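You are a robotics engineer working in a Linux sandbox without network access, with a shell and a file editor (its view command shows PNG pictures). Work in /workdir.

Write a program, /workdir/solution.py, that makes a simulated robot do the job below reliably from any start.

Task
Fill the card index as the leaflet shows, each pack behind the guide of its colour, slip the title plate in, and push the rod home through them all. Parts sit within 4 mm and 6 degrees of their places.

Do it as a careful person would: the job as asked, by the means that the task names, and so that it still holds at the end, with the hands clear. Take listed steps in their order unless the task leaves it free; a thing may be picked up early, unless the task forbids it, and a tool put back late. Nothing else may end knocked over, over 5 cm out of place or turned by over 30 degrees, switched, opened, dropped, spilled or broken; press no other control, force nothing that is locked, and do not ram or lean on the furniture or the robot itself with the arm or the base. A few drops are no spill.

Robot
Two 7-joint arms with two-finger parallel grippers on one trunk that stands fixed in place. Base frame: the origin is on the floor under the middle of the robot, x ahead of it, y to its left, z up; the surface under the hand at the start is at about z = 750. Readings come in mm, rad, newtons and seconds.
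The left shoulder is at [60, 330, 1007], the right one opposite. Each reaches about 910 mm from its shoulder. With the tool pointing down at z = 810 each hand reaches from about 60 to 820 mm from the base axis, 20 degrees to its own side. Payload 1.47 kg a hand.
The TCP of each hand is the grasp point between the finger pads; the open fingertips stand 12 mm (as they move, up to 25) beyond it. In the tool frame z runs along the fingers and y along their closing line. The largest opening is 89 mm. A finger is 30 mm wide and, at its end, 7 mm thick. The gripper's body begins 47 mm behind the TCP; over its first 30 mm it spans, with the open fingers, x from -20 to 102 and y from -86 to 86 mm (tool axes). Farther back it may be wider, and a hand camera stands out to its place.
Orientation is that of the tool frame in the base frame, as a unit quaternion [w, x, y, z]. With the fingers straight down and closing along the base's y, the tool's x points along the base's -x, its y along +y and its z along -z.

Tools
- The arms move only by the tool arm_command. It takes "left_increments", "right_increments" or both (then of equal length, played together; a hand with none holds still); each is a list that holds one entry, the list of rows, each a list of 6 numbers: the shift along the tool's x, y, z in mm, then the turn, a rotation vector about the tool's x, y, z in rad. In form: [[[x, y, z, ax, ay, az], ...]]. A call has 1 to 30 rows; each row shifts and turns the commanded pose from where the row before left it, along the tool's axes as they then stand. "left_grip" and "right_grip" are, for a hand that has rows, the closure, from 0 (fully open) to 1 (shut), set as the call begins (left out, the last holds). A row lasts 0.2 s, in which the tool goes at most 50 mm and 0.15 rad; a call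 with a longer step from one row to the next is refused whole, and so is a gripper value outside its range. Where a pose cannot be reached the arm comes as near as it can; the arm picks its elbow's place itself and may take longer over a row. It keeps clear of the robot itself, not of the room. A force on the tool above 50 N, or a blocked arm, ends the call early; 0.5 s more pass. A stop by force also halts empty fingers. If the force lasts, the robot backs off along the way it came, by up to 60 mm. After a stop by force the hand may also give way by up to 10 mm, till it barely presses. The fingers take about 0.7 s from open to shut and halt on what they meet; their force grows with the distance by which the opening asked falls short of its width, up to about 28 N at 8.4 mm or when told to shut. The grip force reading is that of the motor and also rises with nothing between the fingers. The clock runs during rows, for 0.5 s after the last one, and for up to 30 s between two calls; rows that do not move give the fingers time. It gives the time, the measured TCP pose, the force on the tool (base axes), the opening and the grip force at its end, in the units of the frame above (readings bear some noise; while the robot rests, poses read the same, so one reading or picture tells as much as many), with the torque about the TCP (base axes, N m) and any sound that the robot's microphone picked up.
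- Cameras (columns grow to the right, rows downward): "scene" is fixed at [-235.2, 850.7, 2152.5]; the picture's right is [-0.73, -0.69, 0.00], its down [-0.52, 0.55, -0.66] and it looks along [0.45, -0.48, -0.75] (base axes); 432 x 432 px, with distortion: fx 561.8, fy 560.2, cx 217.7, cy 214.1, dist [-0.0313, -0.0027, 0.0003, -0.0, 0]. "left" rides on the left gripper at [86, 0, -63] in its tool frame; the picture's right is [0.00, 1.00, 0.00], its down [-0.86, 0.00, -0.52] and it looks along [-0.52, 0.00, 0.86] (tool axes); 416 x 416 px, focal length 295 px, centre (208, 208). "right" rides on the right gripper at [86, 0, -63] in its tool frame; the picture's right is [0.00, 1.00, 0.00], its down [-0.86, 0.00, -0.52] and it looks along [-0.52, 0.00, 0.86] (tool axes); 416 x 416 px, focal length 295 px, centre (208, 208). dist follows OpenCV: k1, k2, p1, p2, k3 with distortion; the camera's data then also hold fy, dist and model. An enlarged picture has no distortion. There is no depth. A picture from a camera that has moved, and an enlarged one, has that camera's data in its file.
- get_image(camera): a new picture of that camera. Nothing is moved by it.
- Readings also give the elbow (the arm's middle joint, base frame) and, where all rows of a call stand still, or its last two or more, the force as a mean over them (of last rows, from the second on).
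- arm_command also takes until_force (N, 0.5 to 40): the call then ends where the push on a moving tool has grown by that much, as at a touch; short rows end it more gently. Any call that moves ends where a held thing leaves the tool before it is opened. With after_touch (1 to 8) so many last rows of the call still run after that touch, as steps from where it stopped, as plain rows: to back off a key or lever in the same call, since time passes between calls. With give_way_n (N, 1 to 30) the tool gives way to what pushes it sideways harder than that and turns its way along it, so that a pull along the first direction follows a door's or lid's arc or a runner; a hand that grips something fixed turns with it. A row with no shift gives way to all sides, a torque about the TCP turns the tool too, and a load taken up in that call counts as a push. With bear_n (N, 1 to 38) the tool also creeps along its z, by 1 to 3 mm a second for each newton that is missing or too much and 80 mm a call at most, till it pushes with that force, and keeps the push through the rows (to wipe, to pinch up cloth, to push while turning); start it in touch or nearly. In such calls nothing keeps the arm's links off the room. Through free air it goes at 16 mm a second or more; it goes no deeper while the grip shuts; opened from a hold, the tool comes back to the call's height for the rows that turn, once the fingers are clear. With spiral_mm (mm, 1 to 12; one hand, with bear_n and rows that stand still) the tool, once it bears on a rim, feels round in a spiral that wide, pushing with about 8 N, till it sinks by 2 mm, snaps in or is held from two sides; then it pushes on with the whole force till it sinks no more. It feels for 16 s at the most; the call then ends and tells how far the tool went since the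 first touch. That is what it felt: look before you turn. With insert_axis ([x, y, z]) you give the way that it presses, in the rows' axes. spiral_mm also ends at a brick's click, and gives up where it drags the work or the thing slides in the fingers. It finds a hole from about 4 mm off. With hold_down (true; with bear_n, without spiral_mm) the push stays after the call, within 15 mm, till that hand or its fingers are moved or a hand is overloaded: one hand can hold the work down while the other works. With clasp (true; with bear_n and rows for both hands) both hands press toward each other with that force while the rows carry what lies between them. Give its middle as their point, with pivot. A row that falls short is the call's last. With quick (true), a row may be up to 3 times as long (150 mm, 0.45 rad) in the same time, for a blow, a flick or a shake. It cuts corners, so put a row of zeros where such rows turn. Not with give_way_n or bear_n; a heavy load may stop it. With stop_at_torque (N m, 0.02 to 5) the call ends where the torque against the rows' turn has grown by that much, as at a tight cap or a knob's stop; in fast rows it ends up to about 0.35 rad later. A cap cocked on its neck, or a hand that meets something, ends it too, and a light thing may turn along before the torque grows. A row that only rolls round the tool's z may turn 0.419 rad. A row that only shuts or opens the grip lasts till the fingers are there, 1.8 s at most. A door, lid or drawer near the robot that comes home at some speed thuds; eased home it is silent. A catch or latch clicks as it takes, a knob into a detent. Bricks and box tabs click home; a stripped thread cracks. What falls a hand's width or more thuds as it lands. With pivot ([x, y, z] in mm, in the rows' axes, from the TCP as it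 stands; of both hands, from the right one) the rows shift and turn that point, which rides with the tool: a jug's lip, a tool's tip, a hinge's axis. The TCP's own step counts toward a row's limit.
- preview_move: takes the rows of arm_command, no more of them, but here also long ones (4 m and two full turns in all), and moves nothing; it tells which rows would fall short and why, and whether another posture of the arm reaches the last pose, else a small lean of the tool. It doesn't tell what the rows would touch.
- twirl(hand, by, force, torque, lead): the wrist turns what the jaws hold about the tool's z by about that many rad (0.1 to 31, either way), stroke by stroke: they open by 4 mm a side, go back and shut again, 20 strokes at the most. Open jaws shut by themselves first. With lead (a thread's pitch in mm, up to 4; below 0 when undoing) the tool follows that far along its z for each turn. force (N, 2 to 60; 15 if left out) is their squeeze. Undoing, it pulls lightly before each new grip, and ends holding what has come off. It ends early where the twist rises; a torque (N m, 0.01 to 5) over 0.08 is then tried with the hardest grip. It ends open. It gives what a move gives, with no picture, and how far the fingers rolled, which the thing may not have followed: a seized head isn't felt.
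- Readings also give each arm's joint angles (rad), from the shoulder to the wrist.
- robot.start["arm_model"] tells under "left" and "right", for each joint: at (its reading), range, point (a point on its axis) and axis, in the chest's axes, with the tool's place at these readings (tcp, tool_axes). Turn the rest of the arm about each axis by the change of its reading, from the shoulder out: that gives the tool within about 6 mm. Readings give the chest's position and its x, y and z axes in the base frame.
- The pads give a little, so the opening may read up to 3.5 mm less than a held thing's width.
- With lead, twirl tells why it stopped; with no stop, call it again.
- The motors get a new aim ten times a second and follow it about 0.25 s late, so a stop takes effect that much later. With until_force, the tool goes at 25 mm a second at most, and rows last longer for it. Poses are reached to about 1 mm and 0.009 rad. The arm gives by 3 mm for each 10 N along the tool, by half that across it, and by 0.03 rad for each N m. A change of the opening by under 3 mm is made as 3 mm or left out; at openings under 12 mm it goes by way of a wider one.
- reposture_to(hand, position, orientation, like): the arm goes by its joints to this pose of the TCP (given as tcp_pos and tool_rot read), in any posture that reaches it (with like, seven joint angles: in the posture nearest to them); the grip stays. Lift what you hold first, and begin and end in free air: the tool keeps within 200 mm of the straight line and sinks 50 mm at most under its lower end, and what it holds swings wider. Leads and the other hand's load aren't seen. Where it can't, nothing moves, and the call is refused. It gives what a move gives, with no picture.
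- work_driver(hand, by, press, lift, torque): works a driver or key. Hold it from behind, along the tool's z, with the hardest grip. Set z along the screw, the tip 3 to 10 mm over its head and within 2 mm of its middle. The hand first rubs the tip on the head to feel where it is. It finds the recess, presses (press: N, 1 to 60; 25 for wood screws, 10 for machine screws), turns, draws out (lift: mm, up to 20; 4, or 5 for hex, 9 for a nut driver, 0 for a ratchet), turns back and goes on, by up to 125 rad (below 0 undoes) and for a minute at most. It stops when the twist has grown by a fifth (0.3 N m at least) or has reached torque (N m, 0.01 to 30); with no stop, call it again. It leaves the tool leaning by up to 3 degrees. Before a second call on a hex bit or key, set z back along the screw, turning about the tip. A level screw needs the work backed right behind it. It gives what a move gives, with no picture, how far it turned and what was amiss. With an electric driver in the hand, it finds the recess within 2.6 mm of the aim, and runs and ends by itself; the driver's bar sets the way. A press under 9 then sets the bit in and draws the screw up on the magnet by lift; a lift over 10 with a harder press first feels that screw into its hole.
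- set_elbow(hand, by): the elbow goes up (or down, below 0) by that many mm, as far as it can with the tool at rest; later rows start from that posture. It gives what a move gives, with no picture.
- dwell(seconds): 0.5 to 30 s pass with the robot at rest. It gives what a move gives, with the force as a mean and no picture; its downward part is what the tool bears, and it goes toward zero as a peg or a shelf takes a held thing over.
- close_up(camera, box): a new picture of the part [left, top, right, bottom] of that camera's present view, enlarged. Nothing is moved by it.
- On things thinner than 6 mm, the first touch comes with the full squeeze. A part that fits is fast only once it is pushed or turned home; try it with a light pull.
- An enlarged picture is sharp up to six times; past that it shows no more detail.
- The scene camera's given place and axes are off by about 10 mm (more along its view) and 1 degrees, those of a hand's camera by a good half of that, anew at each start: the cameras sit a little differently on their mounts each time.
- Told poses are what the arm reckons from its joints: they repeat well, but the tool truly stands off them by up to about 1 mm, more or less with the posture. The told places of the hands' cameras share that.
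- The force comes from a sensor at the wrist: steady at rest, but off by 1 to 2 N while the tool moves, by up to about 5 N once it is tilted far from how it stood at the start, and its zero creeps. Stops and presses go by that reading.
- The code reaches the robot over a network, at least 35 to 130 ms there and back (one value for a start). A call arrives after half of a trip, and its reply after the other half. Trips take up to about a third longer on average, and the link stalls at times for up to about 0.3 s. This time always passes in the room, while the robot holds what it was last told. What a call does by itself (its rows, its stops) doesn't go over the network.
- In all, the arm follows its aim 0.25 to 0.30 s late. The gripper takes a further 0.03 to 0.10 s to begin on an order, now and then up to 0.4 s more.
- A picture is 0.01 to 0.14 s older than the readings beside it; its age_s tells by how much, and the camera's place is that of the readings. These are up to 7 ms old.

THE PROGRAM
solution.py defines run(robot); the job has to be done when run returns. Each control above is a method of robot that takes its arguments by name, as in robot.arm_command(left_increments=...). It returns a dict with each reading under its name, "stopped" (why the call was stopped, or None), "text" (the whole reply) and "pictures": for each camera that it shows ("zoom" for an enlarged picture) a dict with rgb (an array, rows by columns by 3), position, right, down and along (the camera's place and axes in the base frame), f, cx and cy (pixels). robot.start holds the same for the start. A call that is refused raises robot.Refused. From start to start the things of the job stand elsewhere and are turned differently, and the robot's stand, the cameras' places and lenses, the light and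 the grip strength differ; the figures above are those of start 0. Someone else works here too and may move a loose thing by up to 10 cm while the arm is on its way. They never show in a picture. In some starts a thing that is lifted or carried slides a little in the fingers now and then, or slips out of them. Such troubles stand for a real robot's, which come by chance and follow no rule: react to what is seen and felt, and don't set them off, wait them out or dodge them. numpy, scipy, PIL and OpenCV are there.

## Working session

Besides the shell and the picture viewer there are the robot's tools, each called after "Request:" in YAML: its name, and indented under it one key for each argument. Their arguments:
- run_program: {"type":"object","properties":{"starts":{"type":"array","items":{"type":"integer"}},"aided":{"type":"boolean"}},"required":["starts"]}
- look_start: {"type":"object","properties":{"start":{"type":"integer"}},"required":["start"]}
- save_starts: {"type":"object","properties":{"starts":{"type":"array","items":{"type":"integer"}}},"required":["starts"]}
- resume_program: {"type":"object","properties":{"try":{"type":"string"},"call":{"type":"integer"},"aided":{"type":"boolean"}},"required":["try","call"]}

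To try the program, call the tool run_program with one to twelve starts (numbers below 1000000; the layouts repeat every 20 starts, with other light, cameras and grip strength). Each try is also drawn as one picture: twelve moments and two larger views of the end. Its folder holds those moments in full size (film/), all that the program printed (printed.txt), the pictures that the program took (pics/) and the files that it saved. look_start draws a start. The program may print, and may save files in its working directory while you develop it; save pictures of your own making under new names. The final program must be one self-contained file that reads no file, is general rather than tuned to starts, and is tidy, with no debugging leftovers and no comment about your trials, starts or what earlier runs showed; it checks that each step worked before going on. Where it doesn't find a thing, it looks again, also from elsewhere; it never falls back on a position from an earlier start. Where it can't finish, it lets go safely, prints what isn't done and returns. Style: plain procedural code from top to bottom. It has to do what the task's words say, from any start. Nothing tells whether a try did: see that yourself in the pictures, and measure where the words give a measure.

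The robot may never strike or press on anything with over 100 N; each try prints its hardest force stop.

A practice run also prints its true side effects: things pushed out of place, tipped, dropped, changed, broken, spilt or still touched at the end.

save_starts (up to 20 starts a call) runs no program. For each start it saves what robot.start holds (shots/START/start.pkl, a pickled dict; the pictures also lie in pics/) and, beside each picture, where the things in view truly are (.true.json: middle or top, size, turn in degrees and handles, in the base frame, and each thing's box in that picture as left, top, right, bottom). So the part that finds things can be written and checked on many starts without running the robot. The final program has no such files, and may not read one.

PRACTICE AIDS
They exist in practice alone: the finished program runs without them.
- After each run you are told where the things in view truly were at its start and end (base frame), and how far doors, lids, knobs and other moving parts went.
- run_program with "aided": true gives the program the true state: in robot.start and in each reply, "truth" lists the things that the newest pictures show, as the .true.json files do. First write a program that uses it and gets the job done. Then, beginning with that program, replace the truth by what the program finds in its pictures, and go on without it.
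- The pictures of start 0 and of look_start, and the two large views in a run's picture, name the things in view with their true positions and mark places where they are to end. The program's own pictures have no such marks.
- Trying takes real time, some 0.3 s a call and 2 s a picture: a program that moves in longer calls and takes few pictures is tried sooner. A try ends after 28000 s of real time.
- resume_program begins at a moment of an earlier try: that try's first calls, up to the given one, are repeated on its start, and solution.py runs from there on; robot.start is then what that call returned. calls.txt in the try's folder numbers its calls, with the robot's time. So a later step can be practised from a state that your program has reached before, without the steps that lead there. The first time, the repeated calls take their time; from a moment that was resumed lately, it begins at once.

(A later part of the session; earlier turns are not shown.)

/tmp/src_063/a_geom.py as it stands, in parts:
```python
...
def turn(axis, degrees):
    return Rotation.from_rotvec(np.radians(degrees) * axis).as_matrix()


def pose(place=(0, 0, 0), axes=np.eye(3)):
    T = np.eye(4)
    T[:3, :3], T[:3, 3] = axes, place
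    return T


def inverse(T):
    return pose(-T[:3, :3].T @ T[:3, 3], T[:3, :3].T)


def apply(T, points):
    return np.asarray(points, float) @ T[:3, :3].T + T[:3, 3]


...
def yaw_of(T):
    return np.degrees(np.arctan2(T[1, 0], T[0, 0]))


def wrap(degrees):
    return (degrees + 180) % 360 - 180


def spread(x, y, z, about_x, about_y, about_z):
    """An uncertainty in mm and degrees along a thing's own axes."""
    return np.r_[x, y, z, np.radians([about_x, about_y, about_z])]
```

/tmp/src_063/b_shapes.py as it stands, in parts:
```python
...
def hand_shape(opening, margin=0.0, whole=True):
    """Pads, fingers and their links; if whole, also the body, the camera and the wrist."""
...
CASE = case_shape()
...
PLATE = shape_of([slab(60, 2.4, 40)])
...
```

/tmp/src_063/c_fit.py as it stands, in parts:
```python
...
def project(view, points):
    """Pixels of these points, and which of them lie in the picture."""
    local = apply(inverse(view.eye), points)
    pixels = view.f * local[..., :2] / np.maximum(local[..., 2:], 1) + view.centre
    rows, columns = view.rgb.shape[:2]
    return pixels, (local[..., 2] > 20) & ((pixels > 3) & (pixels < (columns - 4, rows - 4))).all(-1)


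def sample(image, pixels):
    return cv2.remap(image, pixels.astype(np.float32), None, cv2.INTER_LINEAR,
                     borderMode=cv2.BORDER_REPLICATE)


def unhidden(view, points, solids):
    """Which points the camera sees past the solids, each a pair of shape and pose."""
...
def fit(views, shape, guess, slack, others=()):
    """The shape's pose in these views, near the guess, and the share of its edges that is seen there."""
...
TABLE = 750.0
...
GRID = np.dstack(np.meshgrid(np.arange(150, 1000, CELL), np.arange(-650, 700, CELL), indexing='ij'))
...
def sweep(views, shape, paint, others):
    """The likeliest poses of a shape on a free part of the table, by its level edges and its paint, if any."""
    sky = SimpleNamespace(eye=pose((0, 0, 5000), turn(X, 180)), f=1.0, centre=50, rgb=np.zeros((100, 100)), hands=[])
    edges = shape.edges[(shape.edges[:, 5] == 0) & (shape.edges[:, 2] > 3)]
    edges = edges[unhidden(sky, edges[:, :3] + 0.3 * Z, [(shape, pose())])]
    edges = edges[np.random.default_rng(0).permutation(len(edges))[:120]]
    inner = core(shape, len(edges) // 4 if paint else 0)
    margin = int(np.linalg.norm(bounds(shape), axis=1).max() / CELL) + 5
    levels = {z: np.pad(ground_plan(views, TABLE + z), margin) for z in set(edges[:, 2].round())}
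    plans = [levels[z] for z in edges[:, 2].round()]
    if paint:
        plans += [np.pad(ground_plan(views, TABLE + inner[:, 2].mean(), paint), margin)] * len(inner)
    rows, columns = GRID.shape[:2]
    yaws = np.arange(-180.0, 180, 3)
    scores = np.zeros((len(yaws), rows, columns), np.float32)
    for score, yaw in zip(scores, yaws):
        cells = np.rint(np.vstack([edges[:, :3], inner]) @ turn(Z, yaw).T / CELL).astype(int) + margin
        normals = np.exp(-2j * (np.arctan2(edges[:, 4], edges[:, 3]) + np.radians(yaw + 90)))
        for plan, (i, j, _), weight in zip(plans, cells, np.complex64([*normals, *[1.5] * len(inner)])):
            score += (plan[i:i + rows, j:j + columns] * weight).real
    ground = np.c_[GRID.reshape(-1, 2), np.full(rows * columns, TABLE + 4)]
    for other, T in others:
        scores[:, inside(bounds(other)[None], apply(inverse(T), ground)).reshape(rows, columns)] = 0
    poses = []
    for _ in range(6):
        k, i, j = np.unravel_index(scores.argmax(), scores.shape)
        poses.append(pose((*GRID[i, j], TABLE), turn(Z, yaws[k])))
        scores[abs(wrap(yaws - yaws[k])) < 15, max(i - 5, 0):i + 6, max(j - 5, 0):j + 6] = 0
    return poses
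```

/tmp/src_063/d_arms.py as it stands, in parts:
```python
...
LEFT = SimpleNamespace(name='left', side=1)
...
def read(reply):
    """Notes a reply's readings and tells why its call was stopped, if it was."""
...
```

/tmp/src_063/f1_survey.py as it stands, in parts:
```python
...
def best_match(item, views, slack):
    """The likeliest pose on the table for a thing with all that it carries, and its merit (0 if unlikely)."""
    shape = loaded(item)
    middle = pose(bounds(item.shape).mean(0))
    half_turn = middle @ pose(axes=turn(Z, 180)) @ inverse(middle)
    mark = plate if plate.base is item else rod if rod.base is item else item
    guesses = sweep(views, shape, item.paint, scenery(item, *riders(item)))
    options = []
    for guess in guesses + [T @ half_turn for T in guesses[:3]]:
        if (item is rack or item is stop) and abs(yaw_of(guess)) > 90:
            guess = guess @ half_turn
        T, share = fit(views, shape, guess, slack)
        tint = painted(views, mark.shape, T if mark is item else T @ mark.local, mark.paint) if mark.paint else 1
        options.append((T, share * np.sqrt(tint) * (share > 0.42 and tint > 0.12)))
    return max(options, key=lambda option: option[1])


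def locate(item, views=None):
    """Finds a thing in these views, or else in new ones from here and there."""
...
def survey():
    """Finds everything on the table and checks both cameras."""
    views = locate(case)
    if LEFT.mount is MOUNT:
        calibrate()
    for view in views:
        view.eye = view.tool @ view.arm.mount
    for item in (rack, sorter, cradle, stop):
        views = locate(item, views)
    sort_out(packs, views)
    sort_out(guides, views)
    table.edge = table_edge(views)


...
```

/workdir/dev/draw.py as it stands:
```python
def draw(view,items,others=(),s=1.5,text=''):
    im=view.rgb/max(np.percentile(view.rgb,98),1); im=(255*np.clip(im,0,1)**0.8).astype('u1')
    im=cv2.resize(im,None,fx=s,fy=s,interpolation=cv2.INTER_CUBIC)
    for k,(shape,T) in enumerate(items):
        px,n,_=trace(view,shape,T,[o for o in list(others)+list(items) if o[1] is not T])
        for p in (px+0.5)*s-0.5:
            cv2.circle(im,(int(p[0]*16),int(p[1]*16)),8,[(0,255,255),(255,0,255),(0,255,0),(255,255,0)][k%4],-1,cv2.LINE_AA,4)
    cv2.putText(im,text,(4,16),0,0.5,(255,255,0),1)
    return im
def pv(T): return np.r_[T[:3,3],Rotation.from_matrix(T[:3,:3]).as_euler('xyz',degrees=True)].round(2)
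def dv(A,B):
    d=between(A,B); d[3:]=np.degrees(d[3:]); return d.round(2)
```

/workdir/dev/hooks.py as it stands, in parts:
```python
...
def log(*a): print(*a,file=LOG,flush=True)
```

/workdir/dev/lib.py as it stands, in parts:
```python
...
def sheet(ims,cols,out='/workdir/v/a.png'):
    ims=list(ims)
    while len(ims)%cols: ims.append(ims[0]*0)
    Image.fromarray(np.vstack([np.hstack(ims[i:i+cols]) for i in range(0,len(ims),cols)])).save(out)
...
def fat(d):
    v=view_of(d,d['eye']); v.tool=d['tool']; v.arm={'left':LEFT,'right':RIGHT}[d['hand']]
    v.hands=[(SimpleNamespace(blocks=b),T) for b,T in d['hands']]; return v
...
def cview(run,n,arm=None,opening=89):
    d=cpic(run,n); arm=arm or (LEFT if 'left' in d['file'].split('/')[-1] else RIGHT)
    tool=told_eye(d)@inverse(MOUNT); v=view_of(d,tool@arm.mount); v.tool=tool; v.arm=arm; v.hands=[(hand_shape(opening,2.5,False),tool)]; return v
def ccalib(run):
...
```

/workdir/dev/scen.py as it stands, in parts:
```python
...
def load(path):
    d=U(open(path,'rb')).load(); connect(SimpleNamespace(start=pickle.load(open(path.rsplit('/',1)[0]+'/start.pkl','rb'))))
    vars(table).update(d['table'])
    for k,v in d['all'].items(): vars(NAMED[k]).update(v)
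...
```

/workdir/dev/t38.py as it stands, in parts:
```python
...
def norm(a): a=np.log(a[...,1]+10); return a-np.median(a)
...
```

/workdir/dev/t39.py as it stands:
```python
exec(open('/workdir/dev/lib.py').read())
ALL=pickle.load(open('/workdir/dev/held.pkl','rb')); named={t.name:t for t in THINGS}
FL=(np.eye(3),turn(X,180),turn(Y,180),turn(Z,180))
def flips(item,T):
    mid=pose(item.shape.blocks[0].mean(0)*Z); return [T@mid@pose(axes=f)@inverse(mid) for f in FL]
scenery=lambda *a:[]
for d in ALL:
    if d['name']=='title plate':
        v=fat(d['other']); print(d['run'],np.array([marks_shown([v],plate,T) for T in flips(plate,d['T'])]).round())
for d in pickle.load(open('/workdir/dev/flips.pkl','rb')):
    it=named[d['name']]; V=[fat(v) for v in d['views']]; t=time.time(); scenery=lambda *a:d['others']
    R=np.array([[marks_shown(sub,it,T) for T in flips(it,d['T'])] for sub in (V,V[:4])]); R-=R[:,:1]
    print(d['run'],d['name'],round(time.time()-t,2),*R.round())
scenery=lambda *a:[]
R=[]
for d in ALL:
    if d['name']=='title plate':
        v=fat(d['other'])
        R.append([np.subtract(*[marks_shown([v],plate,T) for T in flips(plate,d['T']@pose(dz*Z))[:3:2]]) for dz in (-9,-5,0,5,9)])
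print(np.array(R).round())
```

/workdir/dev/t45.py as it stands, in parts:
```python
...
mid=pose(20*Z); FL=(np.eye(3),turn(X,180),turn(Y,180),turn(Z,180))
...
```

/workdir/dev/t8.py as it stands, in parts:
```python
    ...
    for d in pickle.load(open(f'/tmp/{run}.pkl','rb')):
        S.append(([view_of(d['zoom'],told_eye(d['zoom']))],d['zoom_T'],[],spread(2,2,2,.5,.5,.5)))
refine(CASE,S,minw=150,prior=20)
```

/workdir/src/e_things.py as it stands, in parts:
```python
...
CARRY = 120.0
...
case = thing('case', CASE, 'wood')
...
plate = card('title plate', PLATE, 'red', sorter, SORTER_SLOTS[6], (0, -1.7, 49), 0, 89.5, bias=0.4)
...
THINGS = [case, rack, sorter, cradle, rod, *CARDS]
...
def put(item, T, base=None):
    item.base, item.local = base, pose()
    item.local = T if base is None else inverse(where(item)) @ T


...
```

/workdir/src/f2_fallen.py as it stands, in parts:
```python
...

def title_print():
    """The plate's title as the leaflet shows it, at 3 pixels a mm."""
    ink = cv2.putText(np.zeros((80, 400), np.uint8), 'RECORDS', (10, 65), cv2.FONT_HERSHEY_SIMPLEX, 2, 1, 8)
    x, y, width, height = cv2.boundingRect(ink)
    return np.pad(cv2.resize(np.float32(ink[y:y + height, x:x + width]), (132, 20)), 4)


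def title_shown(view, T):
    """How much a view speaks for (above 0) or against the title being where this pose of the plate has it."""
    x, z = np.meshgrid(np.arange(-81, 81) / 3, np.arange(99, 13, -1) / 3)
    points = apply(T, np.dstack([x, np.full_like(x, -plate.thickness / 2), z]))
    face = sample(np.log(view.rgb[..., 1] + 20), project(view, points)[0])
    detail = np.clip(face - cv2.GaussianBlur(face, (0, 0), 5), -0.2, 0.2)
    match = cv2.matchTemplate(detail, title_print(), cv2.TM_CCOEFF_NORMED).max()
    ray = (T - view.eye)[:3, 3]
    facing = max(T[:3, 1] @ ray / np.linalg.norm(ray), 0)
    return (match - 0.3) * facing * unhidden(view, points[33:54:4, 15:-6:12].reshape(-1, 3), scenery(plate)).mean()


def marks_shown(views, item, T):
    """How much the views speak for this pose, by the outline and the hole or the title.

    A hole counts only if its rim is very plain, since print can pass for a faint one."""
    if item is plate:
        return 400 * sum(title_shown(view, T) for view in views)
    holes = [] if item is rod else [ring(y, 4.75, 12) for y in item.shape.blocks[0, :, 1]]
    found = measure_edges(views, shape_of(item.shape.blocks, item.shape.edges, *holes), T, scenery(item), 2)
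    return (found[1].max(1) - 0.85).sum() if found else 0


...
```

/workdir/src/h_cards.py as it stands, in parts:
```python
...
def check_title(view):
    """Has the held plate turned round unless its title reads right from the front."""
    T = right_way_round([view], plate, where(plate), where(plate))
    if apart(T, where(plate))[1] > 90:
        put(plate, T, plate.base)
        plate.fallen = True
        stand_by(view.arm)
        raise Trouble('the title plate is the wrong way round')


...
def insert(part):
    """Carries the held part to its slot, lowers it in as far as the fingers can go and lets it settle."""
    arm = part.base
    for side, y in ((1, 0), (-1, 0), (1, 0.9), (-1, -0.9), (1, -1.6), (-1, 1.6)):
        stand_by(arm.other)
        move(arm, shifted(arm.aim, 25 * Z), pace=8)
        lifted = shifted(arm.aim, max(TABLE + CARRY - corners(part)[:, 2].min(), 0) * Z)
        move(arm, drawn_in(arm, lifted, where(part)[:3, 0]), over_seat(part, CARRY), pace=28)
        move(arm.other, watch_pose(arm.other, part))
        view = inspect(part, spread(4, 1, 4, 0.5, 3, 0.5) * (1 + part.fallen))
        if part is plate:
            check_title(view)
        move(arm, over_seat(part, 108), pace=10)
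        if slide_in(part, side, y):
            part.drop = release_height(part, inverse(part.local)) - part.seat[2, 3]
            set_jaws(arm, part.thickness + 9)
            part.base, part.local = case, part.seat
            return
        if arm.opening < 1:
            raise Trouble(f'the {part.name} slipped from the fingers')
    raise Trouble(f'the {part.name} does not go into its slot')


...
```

```bash
cd /workdir && python3 - <<'EOF'
s=open('src/f2_fallen.py').read()
s=s.replace("np.meshgrid(np.arange(-81, 81) / 3, np.arange(99, 13, -1) / 3)","np.meshgrid(np.arange(-75, 75) / 3, np.arange(81, 31, -1) / 3)")
s=s.replace("points[33:54:4, 15:-6:12]","points[15:36:4, 9::12]")
open('src/f2_fallen.py','w').write(s)
s=open('src/h_cards.py').read()
s=s.replace("        if part is plate:\n            check_title(view)","        if part is plate and plate.fallen:\n            check_title(view)")
s=s.replace("        plate.fallen = True\n","")
open('src/h_cards.py','w').write(s)
EOF
OMP_NUM_THREADS=1 python3 dev/t39.py 2>&1 | grep -v "pack\|guide\|stop" | cut -c1-150 | awk 'NR<=26{printf "%s | ", $0; next} {print}' | head -60;  OMP_NUM_THREADS=1 python3 dev/t43.py | tail -4
cat >> dev/t45.py <<'EOF'
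for n,m in ((721,723),):
    own=cview(run,n,opening=2.4); w=cview(run,m,LEFT); w.hands.append((hand_shape(2.4,2.5,True),own.tool))
    T, share = fit([w], CASE, case.local, spread(2.5, 2.5, 1.5, 0.3, 0.3, 0.5), scenery(case)); w.eye = case.local @ inverse(T) @ w.eye
    T,q=fit([own,w],PLATE,case.local@pose((0,-1.3,CARRY)),spread(4,1,4,.5,3,.5),scenery(plate)); print('blank',q,[round(marks_shown([w],plate,T@mid@pose(axes=f)@inverse(mid))) for f in FL])
EOF
OMP_NUM_THREADS=1 python3 dev/t45.py | tail -5
```

```text
031_start215 [83.  0. 19.  0.] | 035_start219 [ 66.   0. 132.   0.] | 039_start218 [143.   0.  44.   0.] | 039_start222 [101.   0.  28.   0.] | 039_start222 [78.  0. 18.  0.] | 039_start222 [96.  0. 28.  0.] | 039_start222 [85.  0. 22.  0.] | 039_start222 [173.   0.  60.   0.] | 040_start302 [144.   0.  46.   0.] | 040_start303 [108.   0.  30.   0.] | 040_start304 [85.  0. -5.  0.] | 040_start305 [46.  0. -5.  0.] | 040_start307 [73.  0. 11.  0.] | 041_start303 [131.   0.  42.   0.] | 041_start304 [165.   0.  58.   0.] | 043_start304 [99.  0. 24.  0.] | 043_start308 [117.   0.  33.   0.] | 043_start309 [129.   0.  24.   0.] | 043_start310 [122.   0.  31.   0.] | 045_start314 [183.   0.  71.   0.] | 045_start315 [140.   0.  40.   0.] | 045_start316 [138.   0.  38.   0.] | 045_start318 [139.   0.  27.   0.] | 047_start502 [113.   0.  31.   0.] | 047_start519 [109.   0.  30.   0.] | 060_start548 [143.   0.  43.   0.] | 039_start218/ title plate 0.24 [    0. -1200.  -787. -1200.] [   0. -485. -336. -485.]
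039_start218/ title plate 0.24 [    0. -1258.  -796. -1258.] [   0. -478. -318. -478.]
039_start218/ title plate 0.23 [    0. -1376.  -875. -1376.] [   0. -580. -378. -580.]
039_start219/ title plate 0.25 [   0. -424.  701. -424.] [   0. -100.  225. -100.]
039_start220/ title plate 0.31 [    0. -1195.  -773. -1195.] [   0. -453. -334. -453.]
039_start220/ title plate 0.27 [    0. -1251.  -766. -1251.] [   0. -489. -335. -489.]
039_start221/ title plate 0.24 [   0. -127.  174. -120.] [  0. -38.  44. -32.]
039_start222/ title plate 0.23 [    0. -1133.  -685. -1133.] [   0. -528. -324. -528.]
039_start223/ title plate 0.25 [   0. -620.    0. -577.] [   0. -289.    0. -280.]
039_start223/ title plate 0.25 [   0. -539.    0. -542.] [   0. -235.    0. -227.]
039_start223/ title plate 0.25 [   0. -601.    0. -541.] [   0. -283.    0. -248.]
039_start223/ title plate 0.31 [   0. -562.    0. -569.] [   0. -244.    0. -243.]
039_start223/ title plate 0.24 [   0. -614.    0. -560.] [   0. -287.    0. -247.]
039_start223/ title plate 0.25 [   0. -560.    0. -631.] [   0. -241.    0. -296.]
039_start223/ title plate 0.24 [   0. -565.    0. -523.] [   0. -266.    0. -257.]
039_start223/ title plate 0.25 [   0. -612.    0. -558.] [   0. -295.    0. -256.]
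[[  -5.   -8.   64.    1.    9.]
 [   5. -222.  -66.   12.   23.]
 [  -4. -114.   99.    2.   12.]
 [  -9.  -89.   73.   32.    3.]
 [  -6.  -79.   60.    4.   14.]
 [  -6.  -96.   68.   38.    0.]
 [  -4.  -93.   64.    1.    9.]
 [  -0.  -17.  113.   -3.   12.]
 [  -4.   -1.   98.    3.   11.]
 [  -6.  -96.   78.   -2.    7.]
 [  -4.  175.   90.    1.    7.]
 [   4.   34.   52.    2.    8.]
 [  -7.  110.   62.    0.    3.]
 [  -5.  -46.   90.   47.   -3.]
 [ -21.  -48.  106.   90.    0.]
 [  -7.  106.   75.    2.    6.]
 [ -12.  -12.   84.    2.   12.]
 [   3.  -88.  106.   42.    5.]
 [  -9.   25.   90.    6.   12.]
 [  -7. -105.  112.   35.    5.]
 [  -8. -114.  100.    3.    7.]
 [  -4.  -99.  100.    1.    6.]
 [  -6.  -83.  113.   17.    4.]
 [  -7.  122.   82.    1.    7.]
 [  -6.  121.   80.    3.   15.]
 [  -8. -107.  100.    1.   12.]]
[14, -42, -14, -33]
[79, -76, 7, -58]
0.7416663556315924 [374.22   7.37 869.04  -0.05   0.05 -88.76]
[-7, 0, -10, 0]
0.5774334830853479 [-5.33 -1.21  2.36 -0.    0.01  0.  ]
[111, 0, 27, 0]
0.56218934349838 [-5.33 -1.17 -8.06  0.01  0.    0.  ]
[-31, 0, -19, 0]
blank 0.647719892134058 [-52, 0, -36, 0]
```

```bash
cd /workdir && for w in "75, 37" "99, 13" "93, 19"; do sed -i "s/np.arange([0-9]*, [0-9]*, -1) \/ 3)/np.arange($w, -1) \/ 3)/" src/f2_fallen.py; a=${w%%,*}; sed -i "s/points\[[0-9]*:[0-9]*:4, 9::12\]/points[$((a-66)):$((a-45)):4, 9::12]/" src/f2_fallen.py; echo "== $w"; grep -n "meshgrid\|9::12" src/f2_fallen.py; OMP_NUM_THREADS=1 python3 dev/t43.py | tail -4;  OMP_NUM_THREADS=1 python3 dev/t45.py | tail -1; done
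```

```text
== 75, 37
103:    x, z = np.meshgrid(np.arange(-75, 75) / 3, np.arange(75, 37, -1) / 3)
110:    return (match - 0.3) * facing * unhidden(view, points[9:30:4, 9::12].reshape(-1, 3), scenery(plate)).mean()
[16, -69, -15, -70]
[79, -118, -7, -133]
0.7416663556315924 [374.22   7.37 869.04  -0.05   0.05 -88.76]
[-29, 0, -9, 0]
blank 0.647719892134058 [-64, 0, -53, 0]
== 99, 13
103:    x, z = np.meshgrid(np.arange(-75, 75) / 3, np.arange(99, 13, -1) / 3)
110:    return (match - 0.3) * facing * unhidden(view, points[33:54:4, 9::12].reshape(-1, 3), scenery(plate)).mean()
[15, -30, -13, -22]
[79, -45, 9, -15]
0.7416663556315924 [374.22   7.37 869.04  -0.05   0.05 -88.76]
[-10, 0, -10, 0]
blank 0.647719892134058 [-47, 0, -40, 0]
== 93, 19
103:    x, z = np.meshgrid(np.arange(-75, 75) / 3, np.arange(93, 19, -1) / 3)
110:    return (match - 0.3) * facing * unhidden(view, points[27:48:4, 9::12].reshape(-1, 3), scenery(plate)).mean()
[15, -30, -14, -24]
[79, -44, 9, -23]
0.7416663556315924 [374.22   7.37 869.04  -0.05   0.05 -88.76]
[-10, 0, -10, 0]
blank 0.647719892134058 [-47, 0, -40, 0]
```

```bash
cd /workdir && cat > dev/t48.py <<'EOF'
exec(open('/workdir/dev/lib.py').read())
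ALL=pickle.load(open('/workdir/dev/held2.pkl','rb')); 
FL=(np.eye(3),turn(X,180),turn(Y,180),turn(Z,180)); mid=pose(20*Z)
def m(view,T,mode):
    x, z = np.meshgrid(np.arange(-78, 78) / 3, np.arange(99, 13, -1) / 3)
    points = apply(T, np.dstack([x, np.full_like(x, -plate.thickness / 2), z]))
    face = sample(np.log(view.rgb[..., 1] + 20), project(view, points)[0]); t=title_print()
    if mode==0: detail = np.clip(face - cv2.GaussianBlur(face, (0, 0), 5), -0.2, 0.2)
    else:
        detail=np.clip(face-gaussian_filter1d(face,mode,axis=1),-.2,.2); t=cv2.GaussianBlur(t,(0,0),1); t=t-gaussian_filter1d(t,mode,axis=1)
    return cv2.matchTemplate(detail, t, cv2.TM_CCOEFF_NORMED).max()
S=[(d['run'],fat(d['other']),d['T']) for d in ALL if d['name']=='title plate']
pickle.dump(S,open('/tmp/plates.pkl','wb')) if 0 else None
src=open('/workdir/dev/t43.py').read(); import io,contextlib
with contextlib.redirect_stdout(io.StringIO()): exec(src)
S.append(('blank',w,T))
T,q=fit(V,PLATE,pose((374.87,-123.47,760.16),turn(Z,-13.38)),spread(1,1,1,1,1,1))
for v in V: 
    if T[:3,1]@(T-v.eye)[:3,3]>0: S.append(('far',v,T))
    else: S.append(('farblank',v,T@mid@pose(axes=FL[3])@inverse(mid)))
EOF
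sed -i 's/^S=\[/PL=[/; s/^pickle.dump(S.*//; s/S.append/PL.append/' dev/t48.py; cat >> dev/t48.py <<'EOF'
for n,v,T in PL: print(n.ljust(14),*[np.array([m(v,T,k),m(v,T@mid@pose(axes=FL[2])@inverse(mid),k)]) for k in (0,4,8)])
EOF
OMP_NUM_THREADS=1 python3 dev/t48.py
```

```text
031_start215   [0.79 0.51] [0.86 0.5 ] [0.85 0.45]
035_start219   [0.54 0.86] [0.48 0.86] [0.45 0.86]
039_start218   [0.83 0.54] [0.83 0.48] [0.83 0.46]
039_start222   [0.8  0.52] [0.83 0.51] [0.82 0.47]
039_start222   [0.75 0.49] [0.8 0.5] [0.79 0.44]
039_start222   [0.75 0.5 ] [0.81 0.5 ] [0.8  0.45]
039_start222   [0.77 0.52] [0.81 0.51] [0.8  0.47]
039_start222   [0.83 0.54] [0.83 0.49] [0.84 0.47]
040_start302   [0.86 0.55] [0.83 0.5 ] [0.84 0.47]
040_start303   [0.84 0.52] [0.88 0.49] [0.87 0.45]
040_start304   [0.81 0.52] [0.86 0.52] [0.85 0.47]
040_start305   [0.82 0.54] [0.86 0.52] [0.86 0.48]
040_start307   [0.82 0.53] [0.86 0.51] [0.86 0.47]
041_start303   [0.83 0.52] [0.86 0.5 ] [0.86 0.46]
041_start304   [0.8  0.52] [0.85 0.52] [0.84 0.47]
043_start304   [0.78 0.53] [0.83 0.52] [0.83 0.47]
043_start308   [0.85 0.55] [0.83 0.51] [0.84 0.47]
043_start309   [0.82 0.53] [0.83 0.5 ] [0.83 0.46]
043_start310   [0.87 0.55] [0.86 0.5 ] [0.87 0.47]
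045_start314   [0.84 0.55] [0.82 0.5 ] [0.83 0.47]
045_start315   [0.85 0.55] [0.85 0.49] [0.86 0.46]
045_start316   [0.85 0.53] [0.82 0.49] [0.83 0.46]
045_start318   [0.83 0.54] [0.83 0.49] [0.84 0.46]
047_start502   [0.84 0.53] [0.85 0.5 ] [0.85 0.46]
047_start519   [0.82 0.54] [0.83 0.5 ] [0.83 0.47]
060_start548   [0.82 0.54] [0.84 0.5 ] [0.84 0.47]
blank          [0.26 0.24] [0.13 0.12] [0.09 0.1 ]
far            [0.39 0.26] [0.59 0.31] [0.58 0.28]
farblank       [0.08 0.09] [0.15 0.12] [0.08 0.11]
farblank       [0.26 0.24] [0.21 0.15] [0.21 0.16]
farblank       [0.15 0.12] [0.12 0.12] [0.12 0.13]
far            [0.72 0.41] [0.8  0.49] [0.81 0.46]
farblank       [0.11 0.07] [0.17 0.09] [0.13 0.08]
farblank       [0.33 0.29] [0.12 0.11] [0.13 0.11]
farblank       [0.36 0.23] [0.11 0.08] [0.12 0.09]
```

```bash
cd /workdir && python3 - <<'EOF'
s=open('src/f2_fallen.py').read()
a=s.index("def title_print():"); b=s.index("def marks_shown")
s=s[:a]+'''def title_print():
    """The plate's title as the leaflet shows it, at 3 pixels a mm."""
    ink = cv2.putText(np.zeros((80, 400), np.uint8), 'RECORDS', (10, 65), cv2.FONT_HERSHEY_SIMPLEX, 2, 1, 8)
    x, y, width, height = cv2.boundingRect(ink)
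    return cv2.GaussianBlur(np.pad(cv2.resize(np.float32(ink[y:y + height, x:x + width]), (132, 20)), 4), (0, 0), 1)


def title_shown(view, T):
    """How much a view speaks for (above 0) or against the title being where this pose of the plate has it."""
    x, z = np.meshgrid(np.arange(-78, 78) / 3, np.arange(99, 13, -1) / 3)
    points = apply(T, np.dstack([x, np.full_like(x, -plate.thickness / 2), z]))
    face = sample(np.log(view.rgb[..., 1] + 20), project(view, points)[0])
    detail, letters = (image - gaussian_filter1d(image, 8, axis=1) for image in (face, title_print()))
    match = cv2.matchTemplate(np.clip(detail, -0.2, 0.2), letters, cv2.TM_CCOEFF_NORMED).max()
    ray = (T - view.eye)[:3, 3]
    facing = max(T[:3, 1] @ ray / np.linalg.norm(ray), 0)
    return (match - 0.3) * facing * unhidden(view, points[33:54:4, 12::12].reshape(-1, 3), scenery(plate)).mean()


'''+s[b:]
open('src/f2_fallen.py','w').write(s)
EOF
OMP_NUM_THREADS=1 python3 dev/t39.py 2>&1 | grep -v "pack\|guide\|stop" | cut -c1-150 | awk 'NR<=26{printf "%s | ", $0; next} {print}' | sed -n '1,17p' ; OMP_NUM_THREADS=1 python3 dev/t43.py | tail -4;  OMP_NUM_THREADS=1 python3 dev/t45.py | tail -5
cat > dev/t49.py <<'EOF'
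exec(open('/workdir/dev/lib.py').read())
run='063_start565'
V,N=ccalib(run); print(N[:50])
_f=fit
def fit(*a,**k):
    T,q=_f(*a,**k); print('   fit',pv(T),round(q,2)); return T,q
_p=painted
def painted(*a,**k):
    r=_p(*a,**k); print('      tint',round(r,3)); return r
locate(rack,V); print('sorter'); print(best_match(sorter,V,spread(4,4,1,.2,.2,2)))
sheet([v.rgb.astype('u1') for v in V],4)
EOF
OMP_NUM_THREADS=1 python3 dev/t49.py | sed -n '1,2p;/sorter/,$p'
```

```text
031_start215 [93.  0. 13.  0.] | 035_start219 [ 42.   0. 133.   0.] | 039_start218 [141.   0.  28.   0.] | 039_start222 [106.   0.  22.   0.] | 039_start222 [84.  0. 13.  0.] | 039_start222 [104.   0.  21.   0.] | 039_start222 [90.  0. 16.  0.] | 039_start222 [180.   0.  40.   0.] | 040_start302 [140.   0.  29.   0.] | 040_start303 [113.   0.  21.   0.] | 040_start304 [92.  0. 16.  0.] | 040_start305 [119.   0.  -1.   0.] | 040_start307 [79.  0.  8.  0.] | 041_start303 [134.   0.  28.   0.] | 041_start304 [179.   0.  45.   0.] | 043_start304 [107.   0.  20.   0.] | 043_start308 [115.   0.  23.   0.] | 043_start309 [133.   0.  25.   0.] | 043_start310 [120.   0.  23.   0.] | 045_start314 [181.   0.  46.   0.] | 045_start315 [138.   0.  25.   0.] | 045_start316 [137.   0.  24.   0.] | 045_start318 [139.   0.  27.   0.] | 047_start502 [116.   0.  21.   0.] | 047_start519 [113.   0.  19.   0.] | 060_start548 [144.   0.  30.   0.] | 039_start218/ title plate 0.34 [    0. -1178.  -987. -1178.] [   0. -476. -456. -476.]
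039_start218/ title plate 0.36 [    0. -1228.  -997. -1228.] [   0. -471. -442. -471.]
039_start218/ title plate 0.33 [    0. -1344. -1078. -1344.] [   0. -577. -514. -577.]
039_start219/ title plate 0.37 [   0. -195.  876. -195.] [  0.  32. 299.  32.]
039_start220/ title plate 0.32 [    0. -1170.  -990. -1170.] [   0. -423. -444. -423.]
039_start220/ title plate 0.33 [    0. -1193.  -964. -1193.] [   0. -428. -424. -428.]
039_start221/ title plate 0.31 [  0. -90. 209. -94.] [  0. -17.  52. -21.]
039_start222/ title plate 0.37 [    0. -1150.  -875. -1150.] [   0. -549. -428. -549.]
039_start223/ title plate 0.33 [   0. -473.    0. -444.] [   0. -193.    0. -174.]
039_start223/ title plate 0.34 [   0. -463.    0. -501.] [   0. -177.    0. -209.]
039_start223/ title plate 0.35 [   0. -464.    0. -441.] [   0. -200.    0. -188.]
039_start223/ title plate 0.33 [   0. -429.    0. -473.] [   0. -161.    0. -202.]
039_start223/ title plate 0.33 [   0. -490.    0. -450.] [   0. -206.    0. -177.]
039_start223/ title plate 0.33 [   0. -457.    0. -484.] [   0. -182.    0. -228.]
039_start223/ title plate 0.37 [   0. -460.    0. -434.] [   0. -205.    0. -193.]
039_start223/ title plate 0.32 [   0. -464.    0. -456.] [   0. -200.    0. -196.]
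[[ 131.  145.   80.   33.   52.]
[43, -46, -3, -33]
[123, -108, 31, -82]
0.7416663556315924 [374.22   7.37 869.04  -0.05   0.05 -88.76]
[-52, 0, -35, 0]
0.5774334830853479 [-5.33 -1.21  2.36 -0.    0.01  0.  ]
[115, 0, 18, 0]
0.56218934349838 [-5.33 -1.17 -8.06  0.01  0.    0.  ]
[178, 0, 54, 0]
blank 0.647719892134058 [-62, 0, -44, 0]
calibrated 8 [array([ -2.53,  -3.77, -12.06,  -0.  ,   0.  ,   0.  ]), array([  5.25,  -2.28, -12.54,  -0.  ,   0.  ,  -0.01])]
[6, 10, 15, 18, 26, 30, 34, 37, 44, 49, 52, 56, 64, 67, 72, 76, 83, 87, 91, 95, 102, 105, 110, 113, 121, 124, 129, 132, 139, 142, 147, 150, 157, 160, 164, 168, 176, 179, 194, 201, 204, 213, 215, 219, 221, 231, 239, 242, 250, 252]Traceback (most recent call last):
  File "/workdir/dev/t49.py", line 10, in <module>
    locate(rack,V); print('sorter'); print(best_match(sorter,V,spread(4,4,1,.2,.2,2)))
    ~~~~~~^^^^^^^^
  File "/workdir/src/f1_survey.py", line 55, in locate
    views = views or overview(ahead)
                     ~~~~~~~~^^^^^^^
  File "/workdir/src/f1_survey.py", line 24, in overview
    for arm in sorted((RIGHT, LEFT), key=lambda arm: arm.tool[0, 3], reverse=True):
               ~~~~~~^^^^^^^^^^^^^^^^^^^^^^^^^^^^^^^^^^^^^^^^^^^^^^^^^^^^^^^^^^^^^
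  File "/workdir/src/f1_survey.py", line 24, in <lambda>
    for arm in sorted((RIGHT, LEFT), key=lambda arm: arm.tool[0, 3], reverse=True):
                                                     ^^^^^^^^
AttributeError: 'types.SimpleNamespace' object has no attribute 'tool'
```

View /workdir/v/a.png

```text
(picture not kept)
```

```bash
cd /workdir && cat > dev/t49.py <<'EOF'
exec(open('/workdir/dev/lib.py').read())
run='063_start565'
V,N=ccalib(run)
_f=fit
def fit(*a,**k):
    T,q=_f(*a,**k); print('   fit',pv(T),round(q,2)); return T,q
_p=painted
def painted(*a,**k):
    r=_p(*a,**k); print('      tint',round(r,3)); return r
W=[cview(run,n) for n in (64,67,72,76)]
sheet([v.rgb.astype('u1') for v in V+W],4)
for VV in (V,W):
  for it in (rack,sorter):
    print(it.name); T,m=best_match(it,VV,spread(4,4,1,.2,.2,2)); print(m)
    if m>0: put(it,T)
EOF
OMP_NUM_THREADS=1 python3 dev/t49.py | tr '\n' ' ' | sed 's/  */ /g; s/fit/\nfit/g; s/rack\|sorter/\n&/g'
```

```text
calibrated 8 [array([ -2.53, -3.77, -12.06, -0. , 0. , 0. ]), array([ 5.25, -2.28, -12.54, -0. , 0. , -0.01])] 
rack 
fit [ 505.61 -249.55 753.28 0.19 -0.05 -9.64] 0.41 
fit [ 496.8 -299.68 750.18 -0.2 -0.1 -9.85] 0.36 
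fit [ 511.13 -217.93 750.51 -0.02 -0.1 -9.1 ] 0.33 
fit [ 502.39 -266.87 750.39 0.23 -0.2 -10.01] 0.36 
fit [ 505.71 -249.58 753.28 0.18 -0.02 -9.61] 0.42 
fit [ 502.28 -267.21 750.84 0.18 -0.17 -9.89] 0.36 
fit [ 505.61 -249.55 753.28 0.19 -0.05 -9.64] 0.41 
fit [ 496.8 -299.68 750.18 -0.2 -0.1 -9.85] 0.36 
fit [ 511.13 -217.93 750.51 -0.02 -0.1 -9.1 ] 0.33 0.0 
sorter 
fit [ 504.58 -255.01 751.3 0.18 0.05 -10. ] 0.58 tint 0.224 
fit [ 499.04 -286.5 750.92 -0.13 -0.02 169.91] 0.51 tint 0.0 
fit [ 504.65 -254.92 751.15 -0.18 -0.12 169.99] 0.52 tint 0.0 
fit [ 510.21 -223.51 751.09 0.1 0.14 -10.08] 0.44 tint 0.0 
fit [ 509.67 -223.41 749.98 0.17 0.16 170.39] 0.42 tint 0.0 
fit [391.56 179.79 749.39 0.22 0.08 4.37] 0.33 tint 0.0 
fit [ 504.65 -254.93 751.14 -0.18 -0.12 169.97] 0.53 tint 0.0 
fit [ 499.01 -286.35 750.95 0.1 -0.06 -9.97] 0.47 tint 0.046 
fit [ 504.56 -255. 751.3 0.18 0.05 -10. ] 0.58 tint 0.224 0.27522084337371566 
rack 
fit [390.83 196.93 751.37 -0.17 -0.05 4.6 ] 0.74 
fit [390.83 196.93 751.36 -0.17 -0.06 4.59] 0.74 
fit [393.72 160.85 751.63 -0.37 -0.06 4.62] 0.61 
fit [387.96 232.68 751.03 -0.16 -0.07 4.54] 0.64 
fit [393.72 160.85 751.63 -0.37 -0.06 4.62] 0.61 
fit [385.1 268.59 750.54 -0.1 -0.07 4.58] 0.54 
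fit [390.83 196.93 751.37 -0.17 -0.05 4.6 ] 0.74 
fit [390.83 196.93 751.36 -0.17 -0.06 4.59] 0.74 
fit [393.72 160.85 751.63 -0.37 -0.06 4.62] 0.61 0.7365634022323136 
sorter 
fit [ 504.5 -254.87 750.51 0.2 0.08 -9.84] 0.62 tint 0.22 
fit [ 499.02 -286.55 749.98 -0. -0.06 170.13] 0.54 tint 0.0 
fit [ 498.99 -286.51 750.04 -0.02 0.08 -9.92] 0.49 tint 0.047 
fit [ 504.46 -254.78 750.4 -0.13 -0.13 170.09] 0.57 tint 0.0 
fit [ 509.99 -223.45 750.09 0.04 0.13 -9.98] 0.47 tint 0.0 
fit [ 493.44 -318.14 749.29 0.12 -0.06 170.01] 0.46 tint 0.0 
fit [ 504.47 -254.79 750.39 -0.13 -0.12 170.08] 0.57 tint 0.0 
fit [ 498.99 -286.51 750.03 -0.03 0.09 -9.91] 0.49 tint 0.047 
fit [ 499.02 -286.55 749.97 -0.01 -0.06 170.13] 0.54 tint 0.0 0.28869106125665045 
```

View /workdir/v/a.png

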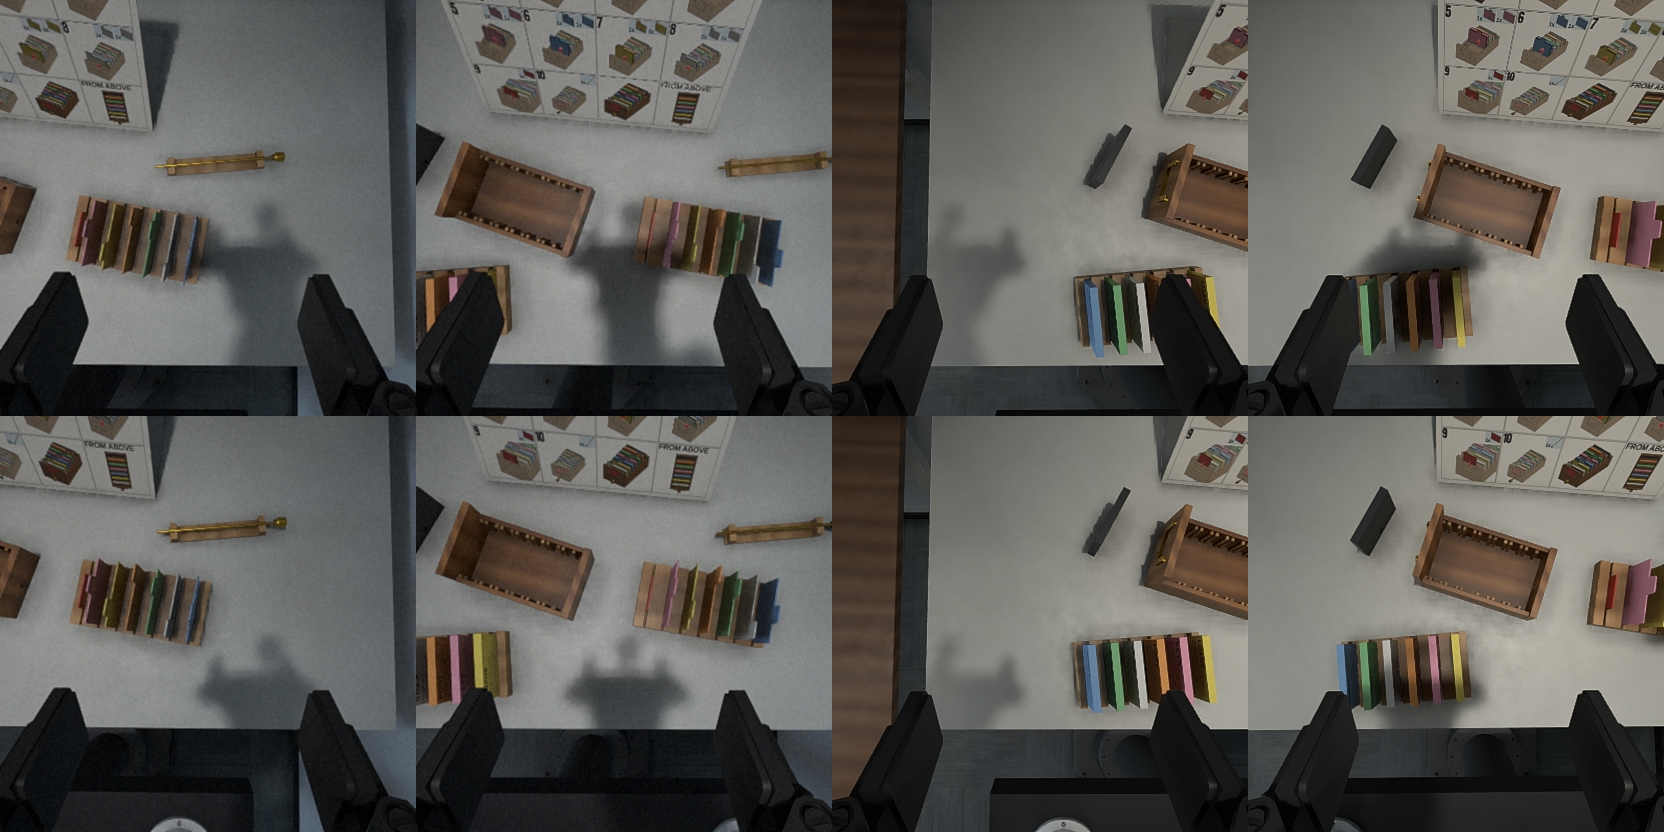

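```bash
cd /workdir && for n in rack sorter cradle "back stop" case; do echo -n "$n: "; cat runs/0[3-7]*/log.txt | grep "match $n " | sed "s/.*match $n //" | awk '{print $1}' | sort -n | uniq -c | head -12 | awk '{printf "%s×%s ",$1,$2}'; echo; done; ls runs/*/overview.pkl | wc -l; ls -d runs/0[5-6]*/ | wc -l; grep -L "views" /dev/null; for d in runs/0[4-6]*/; do [ -f $d/log.txt ] || echo -n "$(basename $d) "; done
```

```text
rack: 1×0.58 1×0.59 3×0.61 2×0.62 2×0.63 2×0.64 2×0.65 3×0.66 3×0.68 2×0.69 2×0.7 3×0.71 
sorter: 1×0.25 2×0.28 5×0.3 1×0.31 7×0.32 1×0.33 2×0.34 2×0.35 6×0.37 5×0.38 4×0.39 4×0.4 
cradle: 1×0.33 3×0.36 1×0.37 1×0.39 2×0.41 4×0.42 3×0.43 3×0.44 8×0.45 1×0.46 5×0.47 3×0.48 
back stop: 1×0.48 1×0.49 3×0.51 5×0.52 4×0.53 4×0.54 4×0.55 2×0.56 2×0.57 4×0.59 1×0.6 1×0.61 
case: 3×0.0 1×0.44 1×0.47 1×0.48 3×0.49 2×0.5 1×0.51 2×0.52 5×0.53 8×0.54 10×0.55 8×0.56 
14
54
/dev/null
046_start501 046_start502 046_start503 046_start505 046_start507 046_start519 054_start520 054_start522 054_start524 054_start526 054_start528 054_start539 055_start521 055_start523 055_start525 055_start527 055_start529 055_start531 055_start533 056_start530 056_start532 056_start534 056_start535 056_start536 056_start537 056_start538 058_start540 058_start542 058_start544 058_start554 058_start555 058_start557 058_start559 059_start541 059_start543 059_start545 059_start546 059_start547 059_start548 063_start560 063_start561 063_start562 063_start563 063_start564 063_start565 063_start568 
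```

```bash
cd /workdir && python3 - <<'EOF'
s=open('src/c_fit.py').read()
old=s[s.index("    poses = []\n    for _ in range(6):"):]
new='''    poses = []
    for turns, cells in [(15, 5)] * 5 + [(181, 50)] + [(15, 5)] * 3:  # the last ones are from another place
        k, i, j = np.unravel_index(scores.argmax(), scores.shape)
        poses.append(pose((*GRID[i, j], TABLE), turn(Z, yaws[k])))
        scores[abs(wrap(yaws - yaws[k])) < turns, max(i - cells, 0):i + cells + 1, max(j - cells, 0):j + cells + 1] = 0
    return poses
'''
s=s.replace(old,new); open('src/c_fit.py','w').write(s)
s=open('src/f1_survey.py').read()
s=s.replace("for item in (rack, sorter, cradle, stop):","for item in (sorter, rack, cradle, stop):")
s=s.replace("[T @ half_turn for T in guesses[:3]]","[T @ half_turn for T in guesses[:3] + guesses[6:]]")
open('src/f1_survey.py','w').write(s)
EOF
cat > dev/t50.py <<'EOF'
exec(open('/workdir/dev/lib.py').read())
import os,io,contextlib,copy
runs=[d.split('/')[-2] for d in sorted(glob.glob('/workdir/runs/0[4-6]*/')) if not os.path.exists(d+'log.txt')][int(sys.argv[1])::2]
INIT=[(t,t.base,t.local) for t in THINGS]
for run in runs:
    for t,b,l in INIT: t.base,t.local=b,l
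    try:
        with contextlib.redirect_stdout(io.StringIO()): V,N=ccalib(run)
    except Exception as e: print(run,'no case in first overview'); continue
    out=[]; t0=time.process_time()
    for it in (sorter,rack,cradle,stop):
        T,m=best_match(it,V,spread(4,4,1,.2,.2,2)); out.append(f'{it.name} {m:.2f} {T[0,3]:.0f},{T[1,3]:.0f},{yaw_of(T):.0f}')
        if m>0: put(it,pose((*T[:2,3],TABLE),turn(Z,yaw_of(T))))
    print(run,int(run.split('start')[1])%20,' | '.join(out),round(time.process_time()-t0),flush=True)
EOF
(OMP_NUM_THREADS=1 timeout 560 python3 dev/t50.py 0 > /tmp/t50a.txt 2>&1 & OMP_NUM_THREADS=1 timeout 560 python3 dev/t50.py 1 > /tmp/t50b.txt 2>&1; wait); cat /tmp/t50a.txt /tmp/t50b.txt | sort -k2,2n
```

```text
054_start520 0 sorter 0.41 540,-261,17 | rack 0.59 492,281,-2 | cradle 0.45 755,-258,-21 | back stop 0.49 664,246,-40 31
046_start501 1 sorter 0.32 483,-319,-10 | rack 0.66 561,252,2 | cradle 0.41 701,-313,17 | back stop 0.56 697,217,-31 32
055_start521 1 sorter 0.35 488,-320,-10 | rack 0.63 561,251,2 | cradle 0.43 706,-312,18 | back stop 0.57 698,218,-30 31
046_start502 2 sorter 0.30 468,-201,10 | rack 0.73 466,314,-26 | cradle 0.44 750,-161,3 | back stop 0.68 665,343,-29 32
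054_start522 2 sorter 0.35 467,-198,9 | rack 0.76 467,315,-27 | cradle 0.39 749,-159,3 | back stop 0.70 666,343,-29 31
046_start503 3 sorter 0.50 413,-247,-4 | rack 0.70 439,218,-7 | cradle 0.53 637,-336,-12 | back stop 0.65 573,203,30 32
055_start523 3 sorter 0.43 415,-249,-3 | rack 0.75 438,216,-7 | cradle 0.45 639,-337,-12 | back stop 0.64 572,202,31 31
054_start524 4 sorter 0.37 451,-358,18 | rack 0.58 419,247,5 | cradle 0.47 599,-373,-14 | back stop 0.52 598,171,22 31
046_start505 5 sorter 0.24 504,-255,-10 | rack 0.71 390,198,4 | cradle 0.51 642,-391,5 | back stop 0.53 648,251,-29 31
055_start525 5 sorter 0.41 504,-256,-10 | rack 0.66 390,198,5 | cradle 0.59 643,-392,5 | back stop 0.61 647,252,-29 31
054_start526 6 sorter 0.25 387,-300,-19 | rack 0.68 331,270,8 | cradle 0.47 572,-273,-16 | back stop 0.60 521,372,-24 30
046_start507 7 sorter 0.27 544,-137,10 | rack 0.82 536,466,1 | cradle 0.39 718,-118,8 | back stop 0.66 807,373,39 31
055_start527 7 sorter 0.33 546,-138,10 | rack 0.66 537,466,1 | cradle 0.47 720,-119,8 | back stop 0.49 809,373,38 30
054_start528 8 sorter 0.51 352,-219,-16 | rack 0.83 377,445,6 | cradle 0.46 521,-261,-4 | back stop 0.76 528,423,4 30
055_start529 9 sorter 0.52 358,-222,-28 | rack 0.74 379,391,18 | cradle 0.56 595,-269,26 | back stop 0.65 545,275,1 28
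055_start531 11 sorter 0.32 473,-151,4 | rack 0.81 527,330,32 | cradle 0.41 794,-319,-2 | back stop 0.70 721,202,-40 30
046_start519 19 sorter 0.31 527,-344,8 | rack 0.69 476,228,-4 | cradle 0.39 693,-380,-10 | back stop 0.52 645,266,-14 31
054_start539 19 sorter 0.35 526,-346,8 | rack 0.74 476,229,-5 | cradle 0.47 692,-383,-10 | back stop 0.60 645,267,-14 32
```

```bash
cd /workdir && pgrep -fa t50.py; sed -i 's/^INIT=/if len(sys.argv)>2: runs=sys.argv[2:]\nINIT=/' dev/t50.py && (OMP_NUM_THREADS=1 timeout 500 python3 dev/t50.py 0 063_start565 056_start530 056_start532 056_start534 056_start535 055_start533 > /tmp/t50a.txt 2>&1 & OMP_NUM_THREADS=1 timeout 500 python3 dev/t50.py 1 056_start536 056_start537 056_start538 063_start562 058_start554 058_start557 > /tmp/t50b.txt 2>&1; wait); cat /tmp/t50a.txt /tmp/t50b.txt | sort -k2,2n
```

```text
063_start562 2 sorter 0.26 466,-198,9 | rack 0.69 468,316,-27 | cradle 0.38 749,-160,3 | back stop 0.56 667,343,-29 31
063_start565 5 sorter 0.28 505,-255,-10 | rack 0.74 390,197,5 | cradle 0.54 643,-390,5 | back stop 0.56 648,252,-29 32
056_start530 10 sorter 0.41 565,-313,35 | rack 0.69 516,275,11 | cradle 0.36 737,-235,-1 | back stop 0.67 739,265,-19 31
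056_start532 12 sorter 0.37 646,-319,24 | rack 0.77 602,331,8 | cradle 0.50 782,-329,0 | back stop 0.76 870,299,-17 30
055_start533 13 sorter 0.40 619,-266,23 | rack 0.64 559,447,16 | cradle 0.47 805,-207,33 | back stop 0.49 812,426,12 30
056_start534 14 sorter 0.35 492,-310,-6 | rack 0.70 467,312,-26 | cradle 0.49 625,-301,18 | back stop 0.60 687,267,-26 30
058_start554 14 sorter 0.32 491,-310,-6 | rack 0.68 467,313,-26 | cradle 0.46 625,-301,18 | back stop 0.54 687,268,-26 29
056_start535 15 sorter 0.23 515,-195,-21 | rack 0.70 457,379,-20 | cradle 0.40 675,-318,12 | back stop 0.58 711,279,-16 29
056_start536 16 sorter 0.52 423,-250,4 | rack 0.74 525,398,4 | cradle 0.44 701,-319,16 | back stop 0.62 699,245,-37 29
056_start537 17 sorter 0.34 625,-249,1 | rack 0.81 567,362,7 | cradle 0.48 778,-152,7 | back stop 0.67 737,352,34 30
058_start557 17 sorter 0.32 625,-249,1 | rack 0.81 569,361,7 | cradle 0.47 779,-153,7 | back stop 0.67 739,352,34 30
056_start538 18 sorter 0.52 413,-275,3 | rack 0.81 458,351,26 | cradle 0.52 676,-176,-17 | back stop 0.68 792,294,22 31
```

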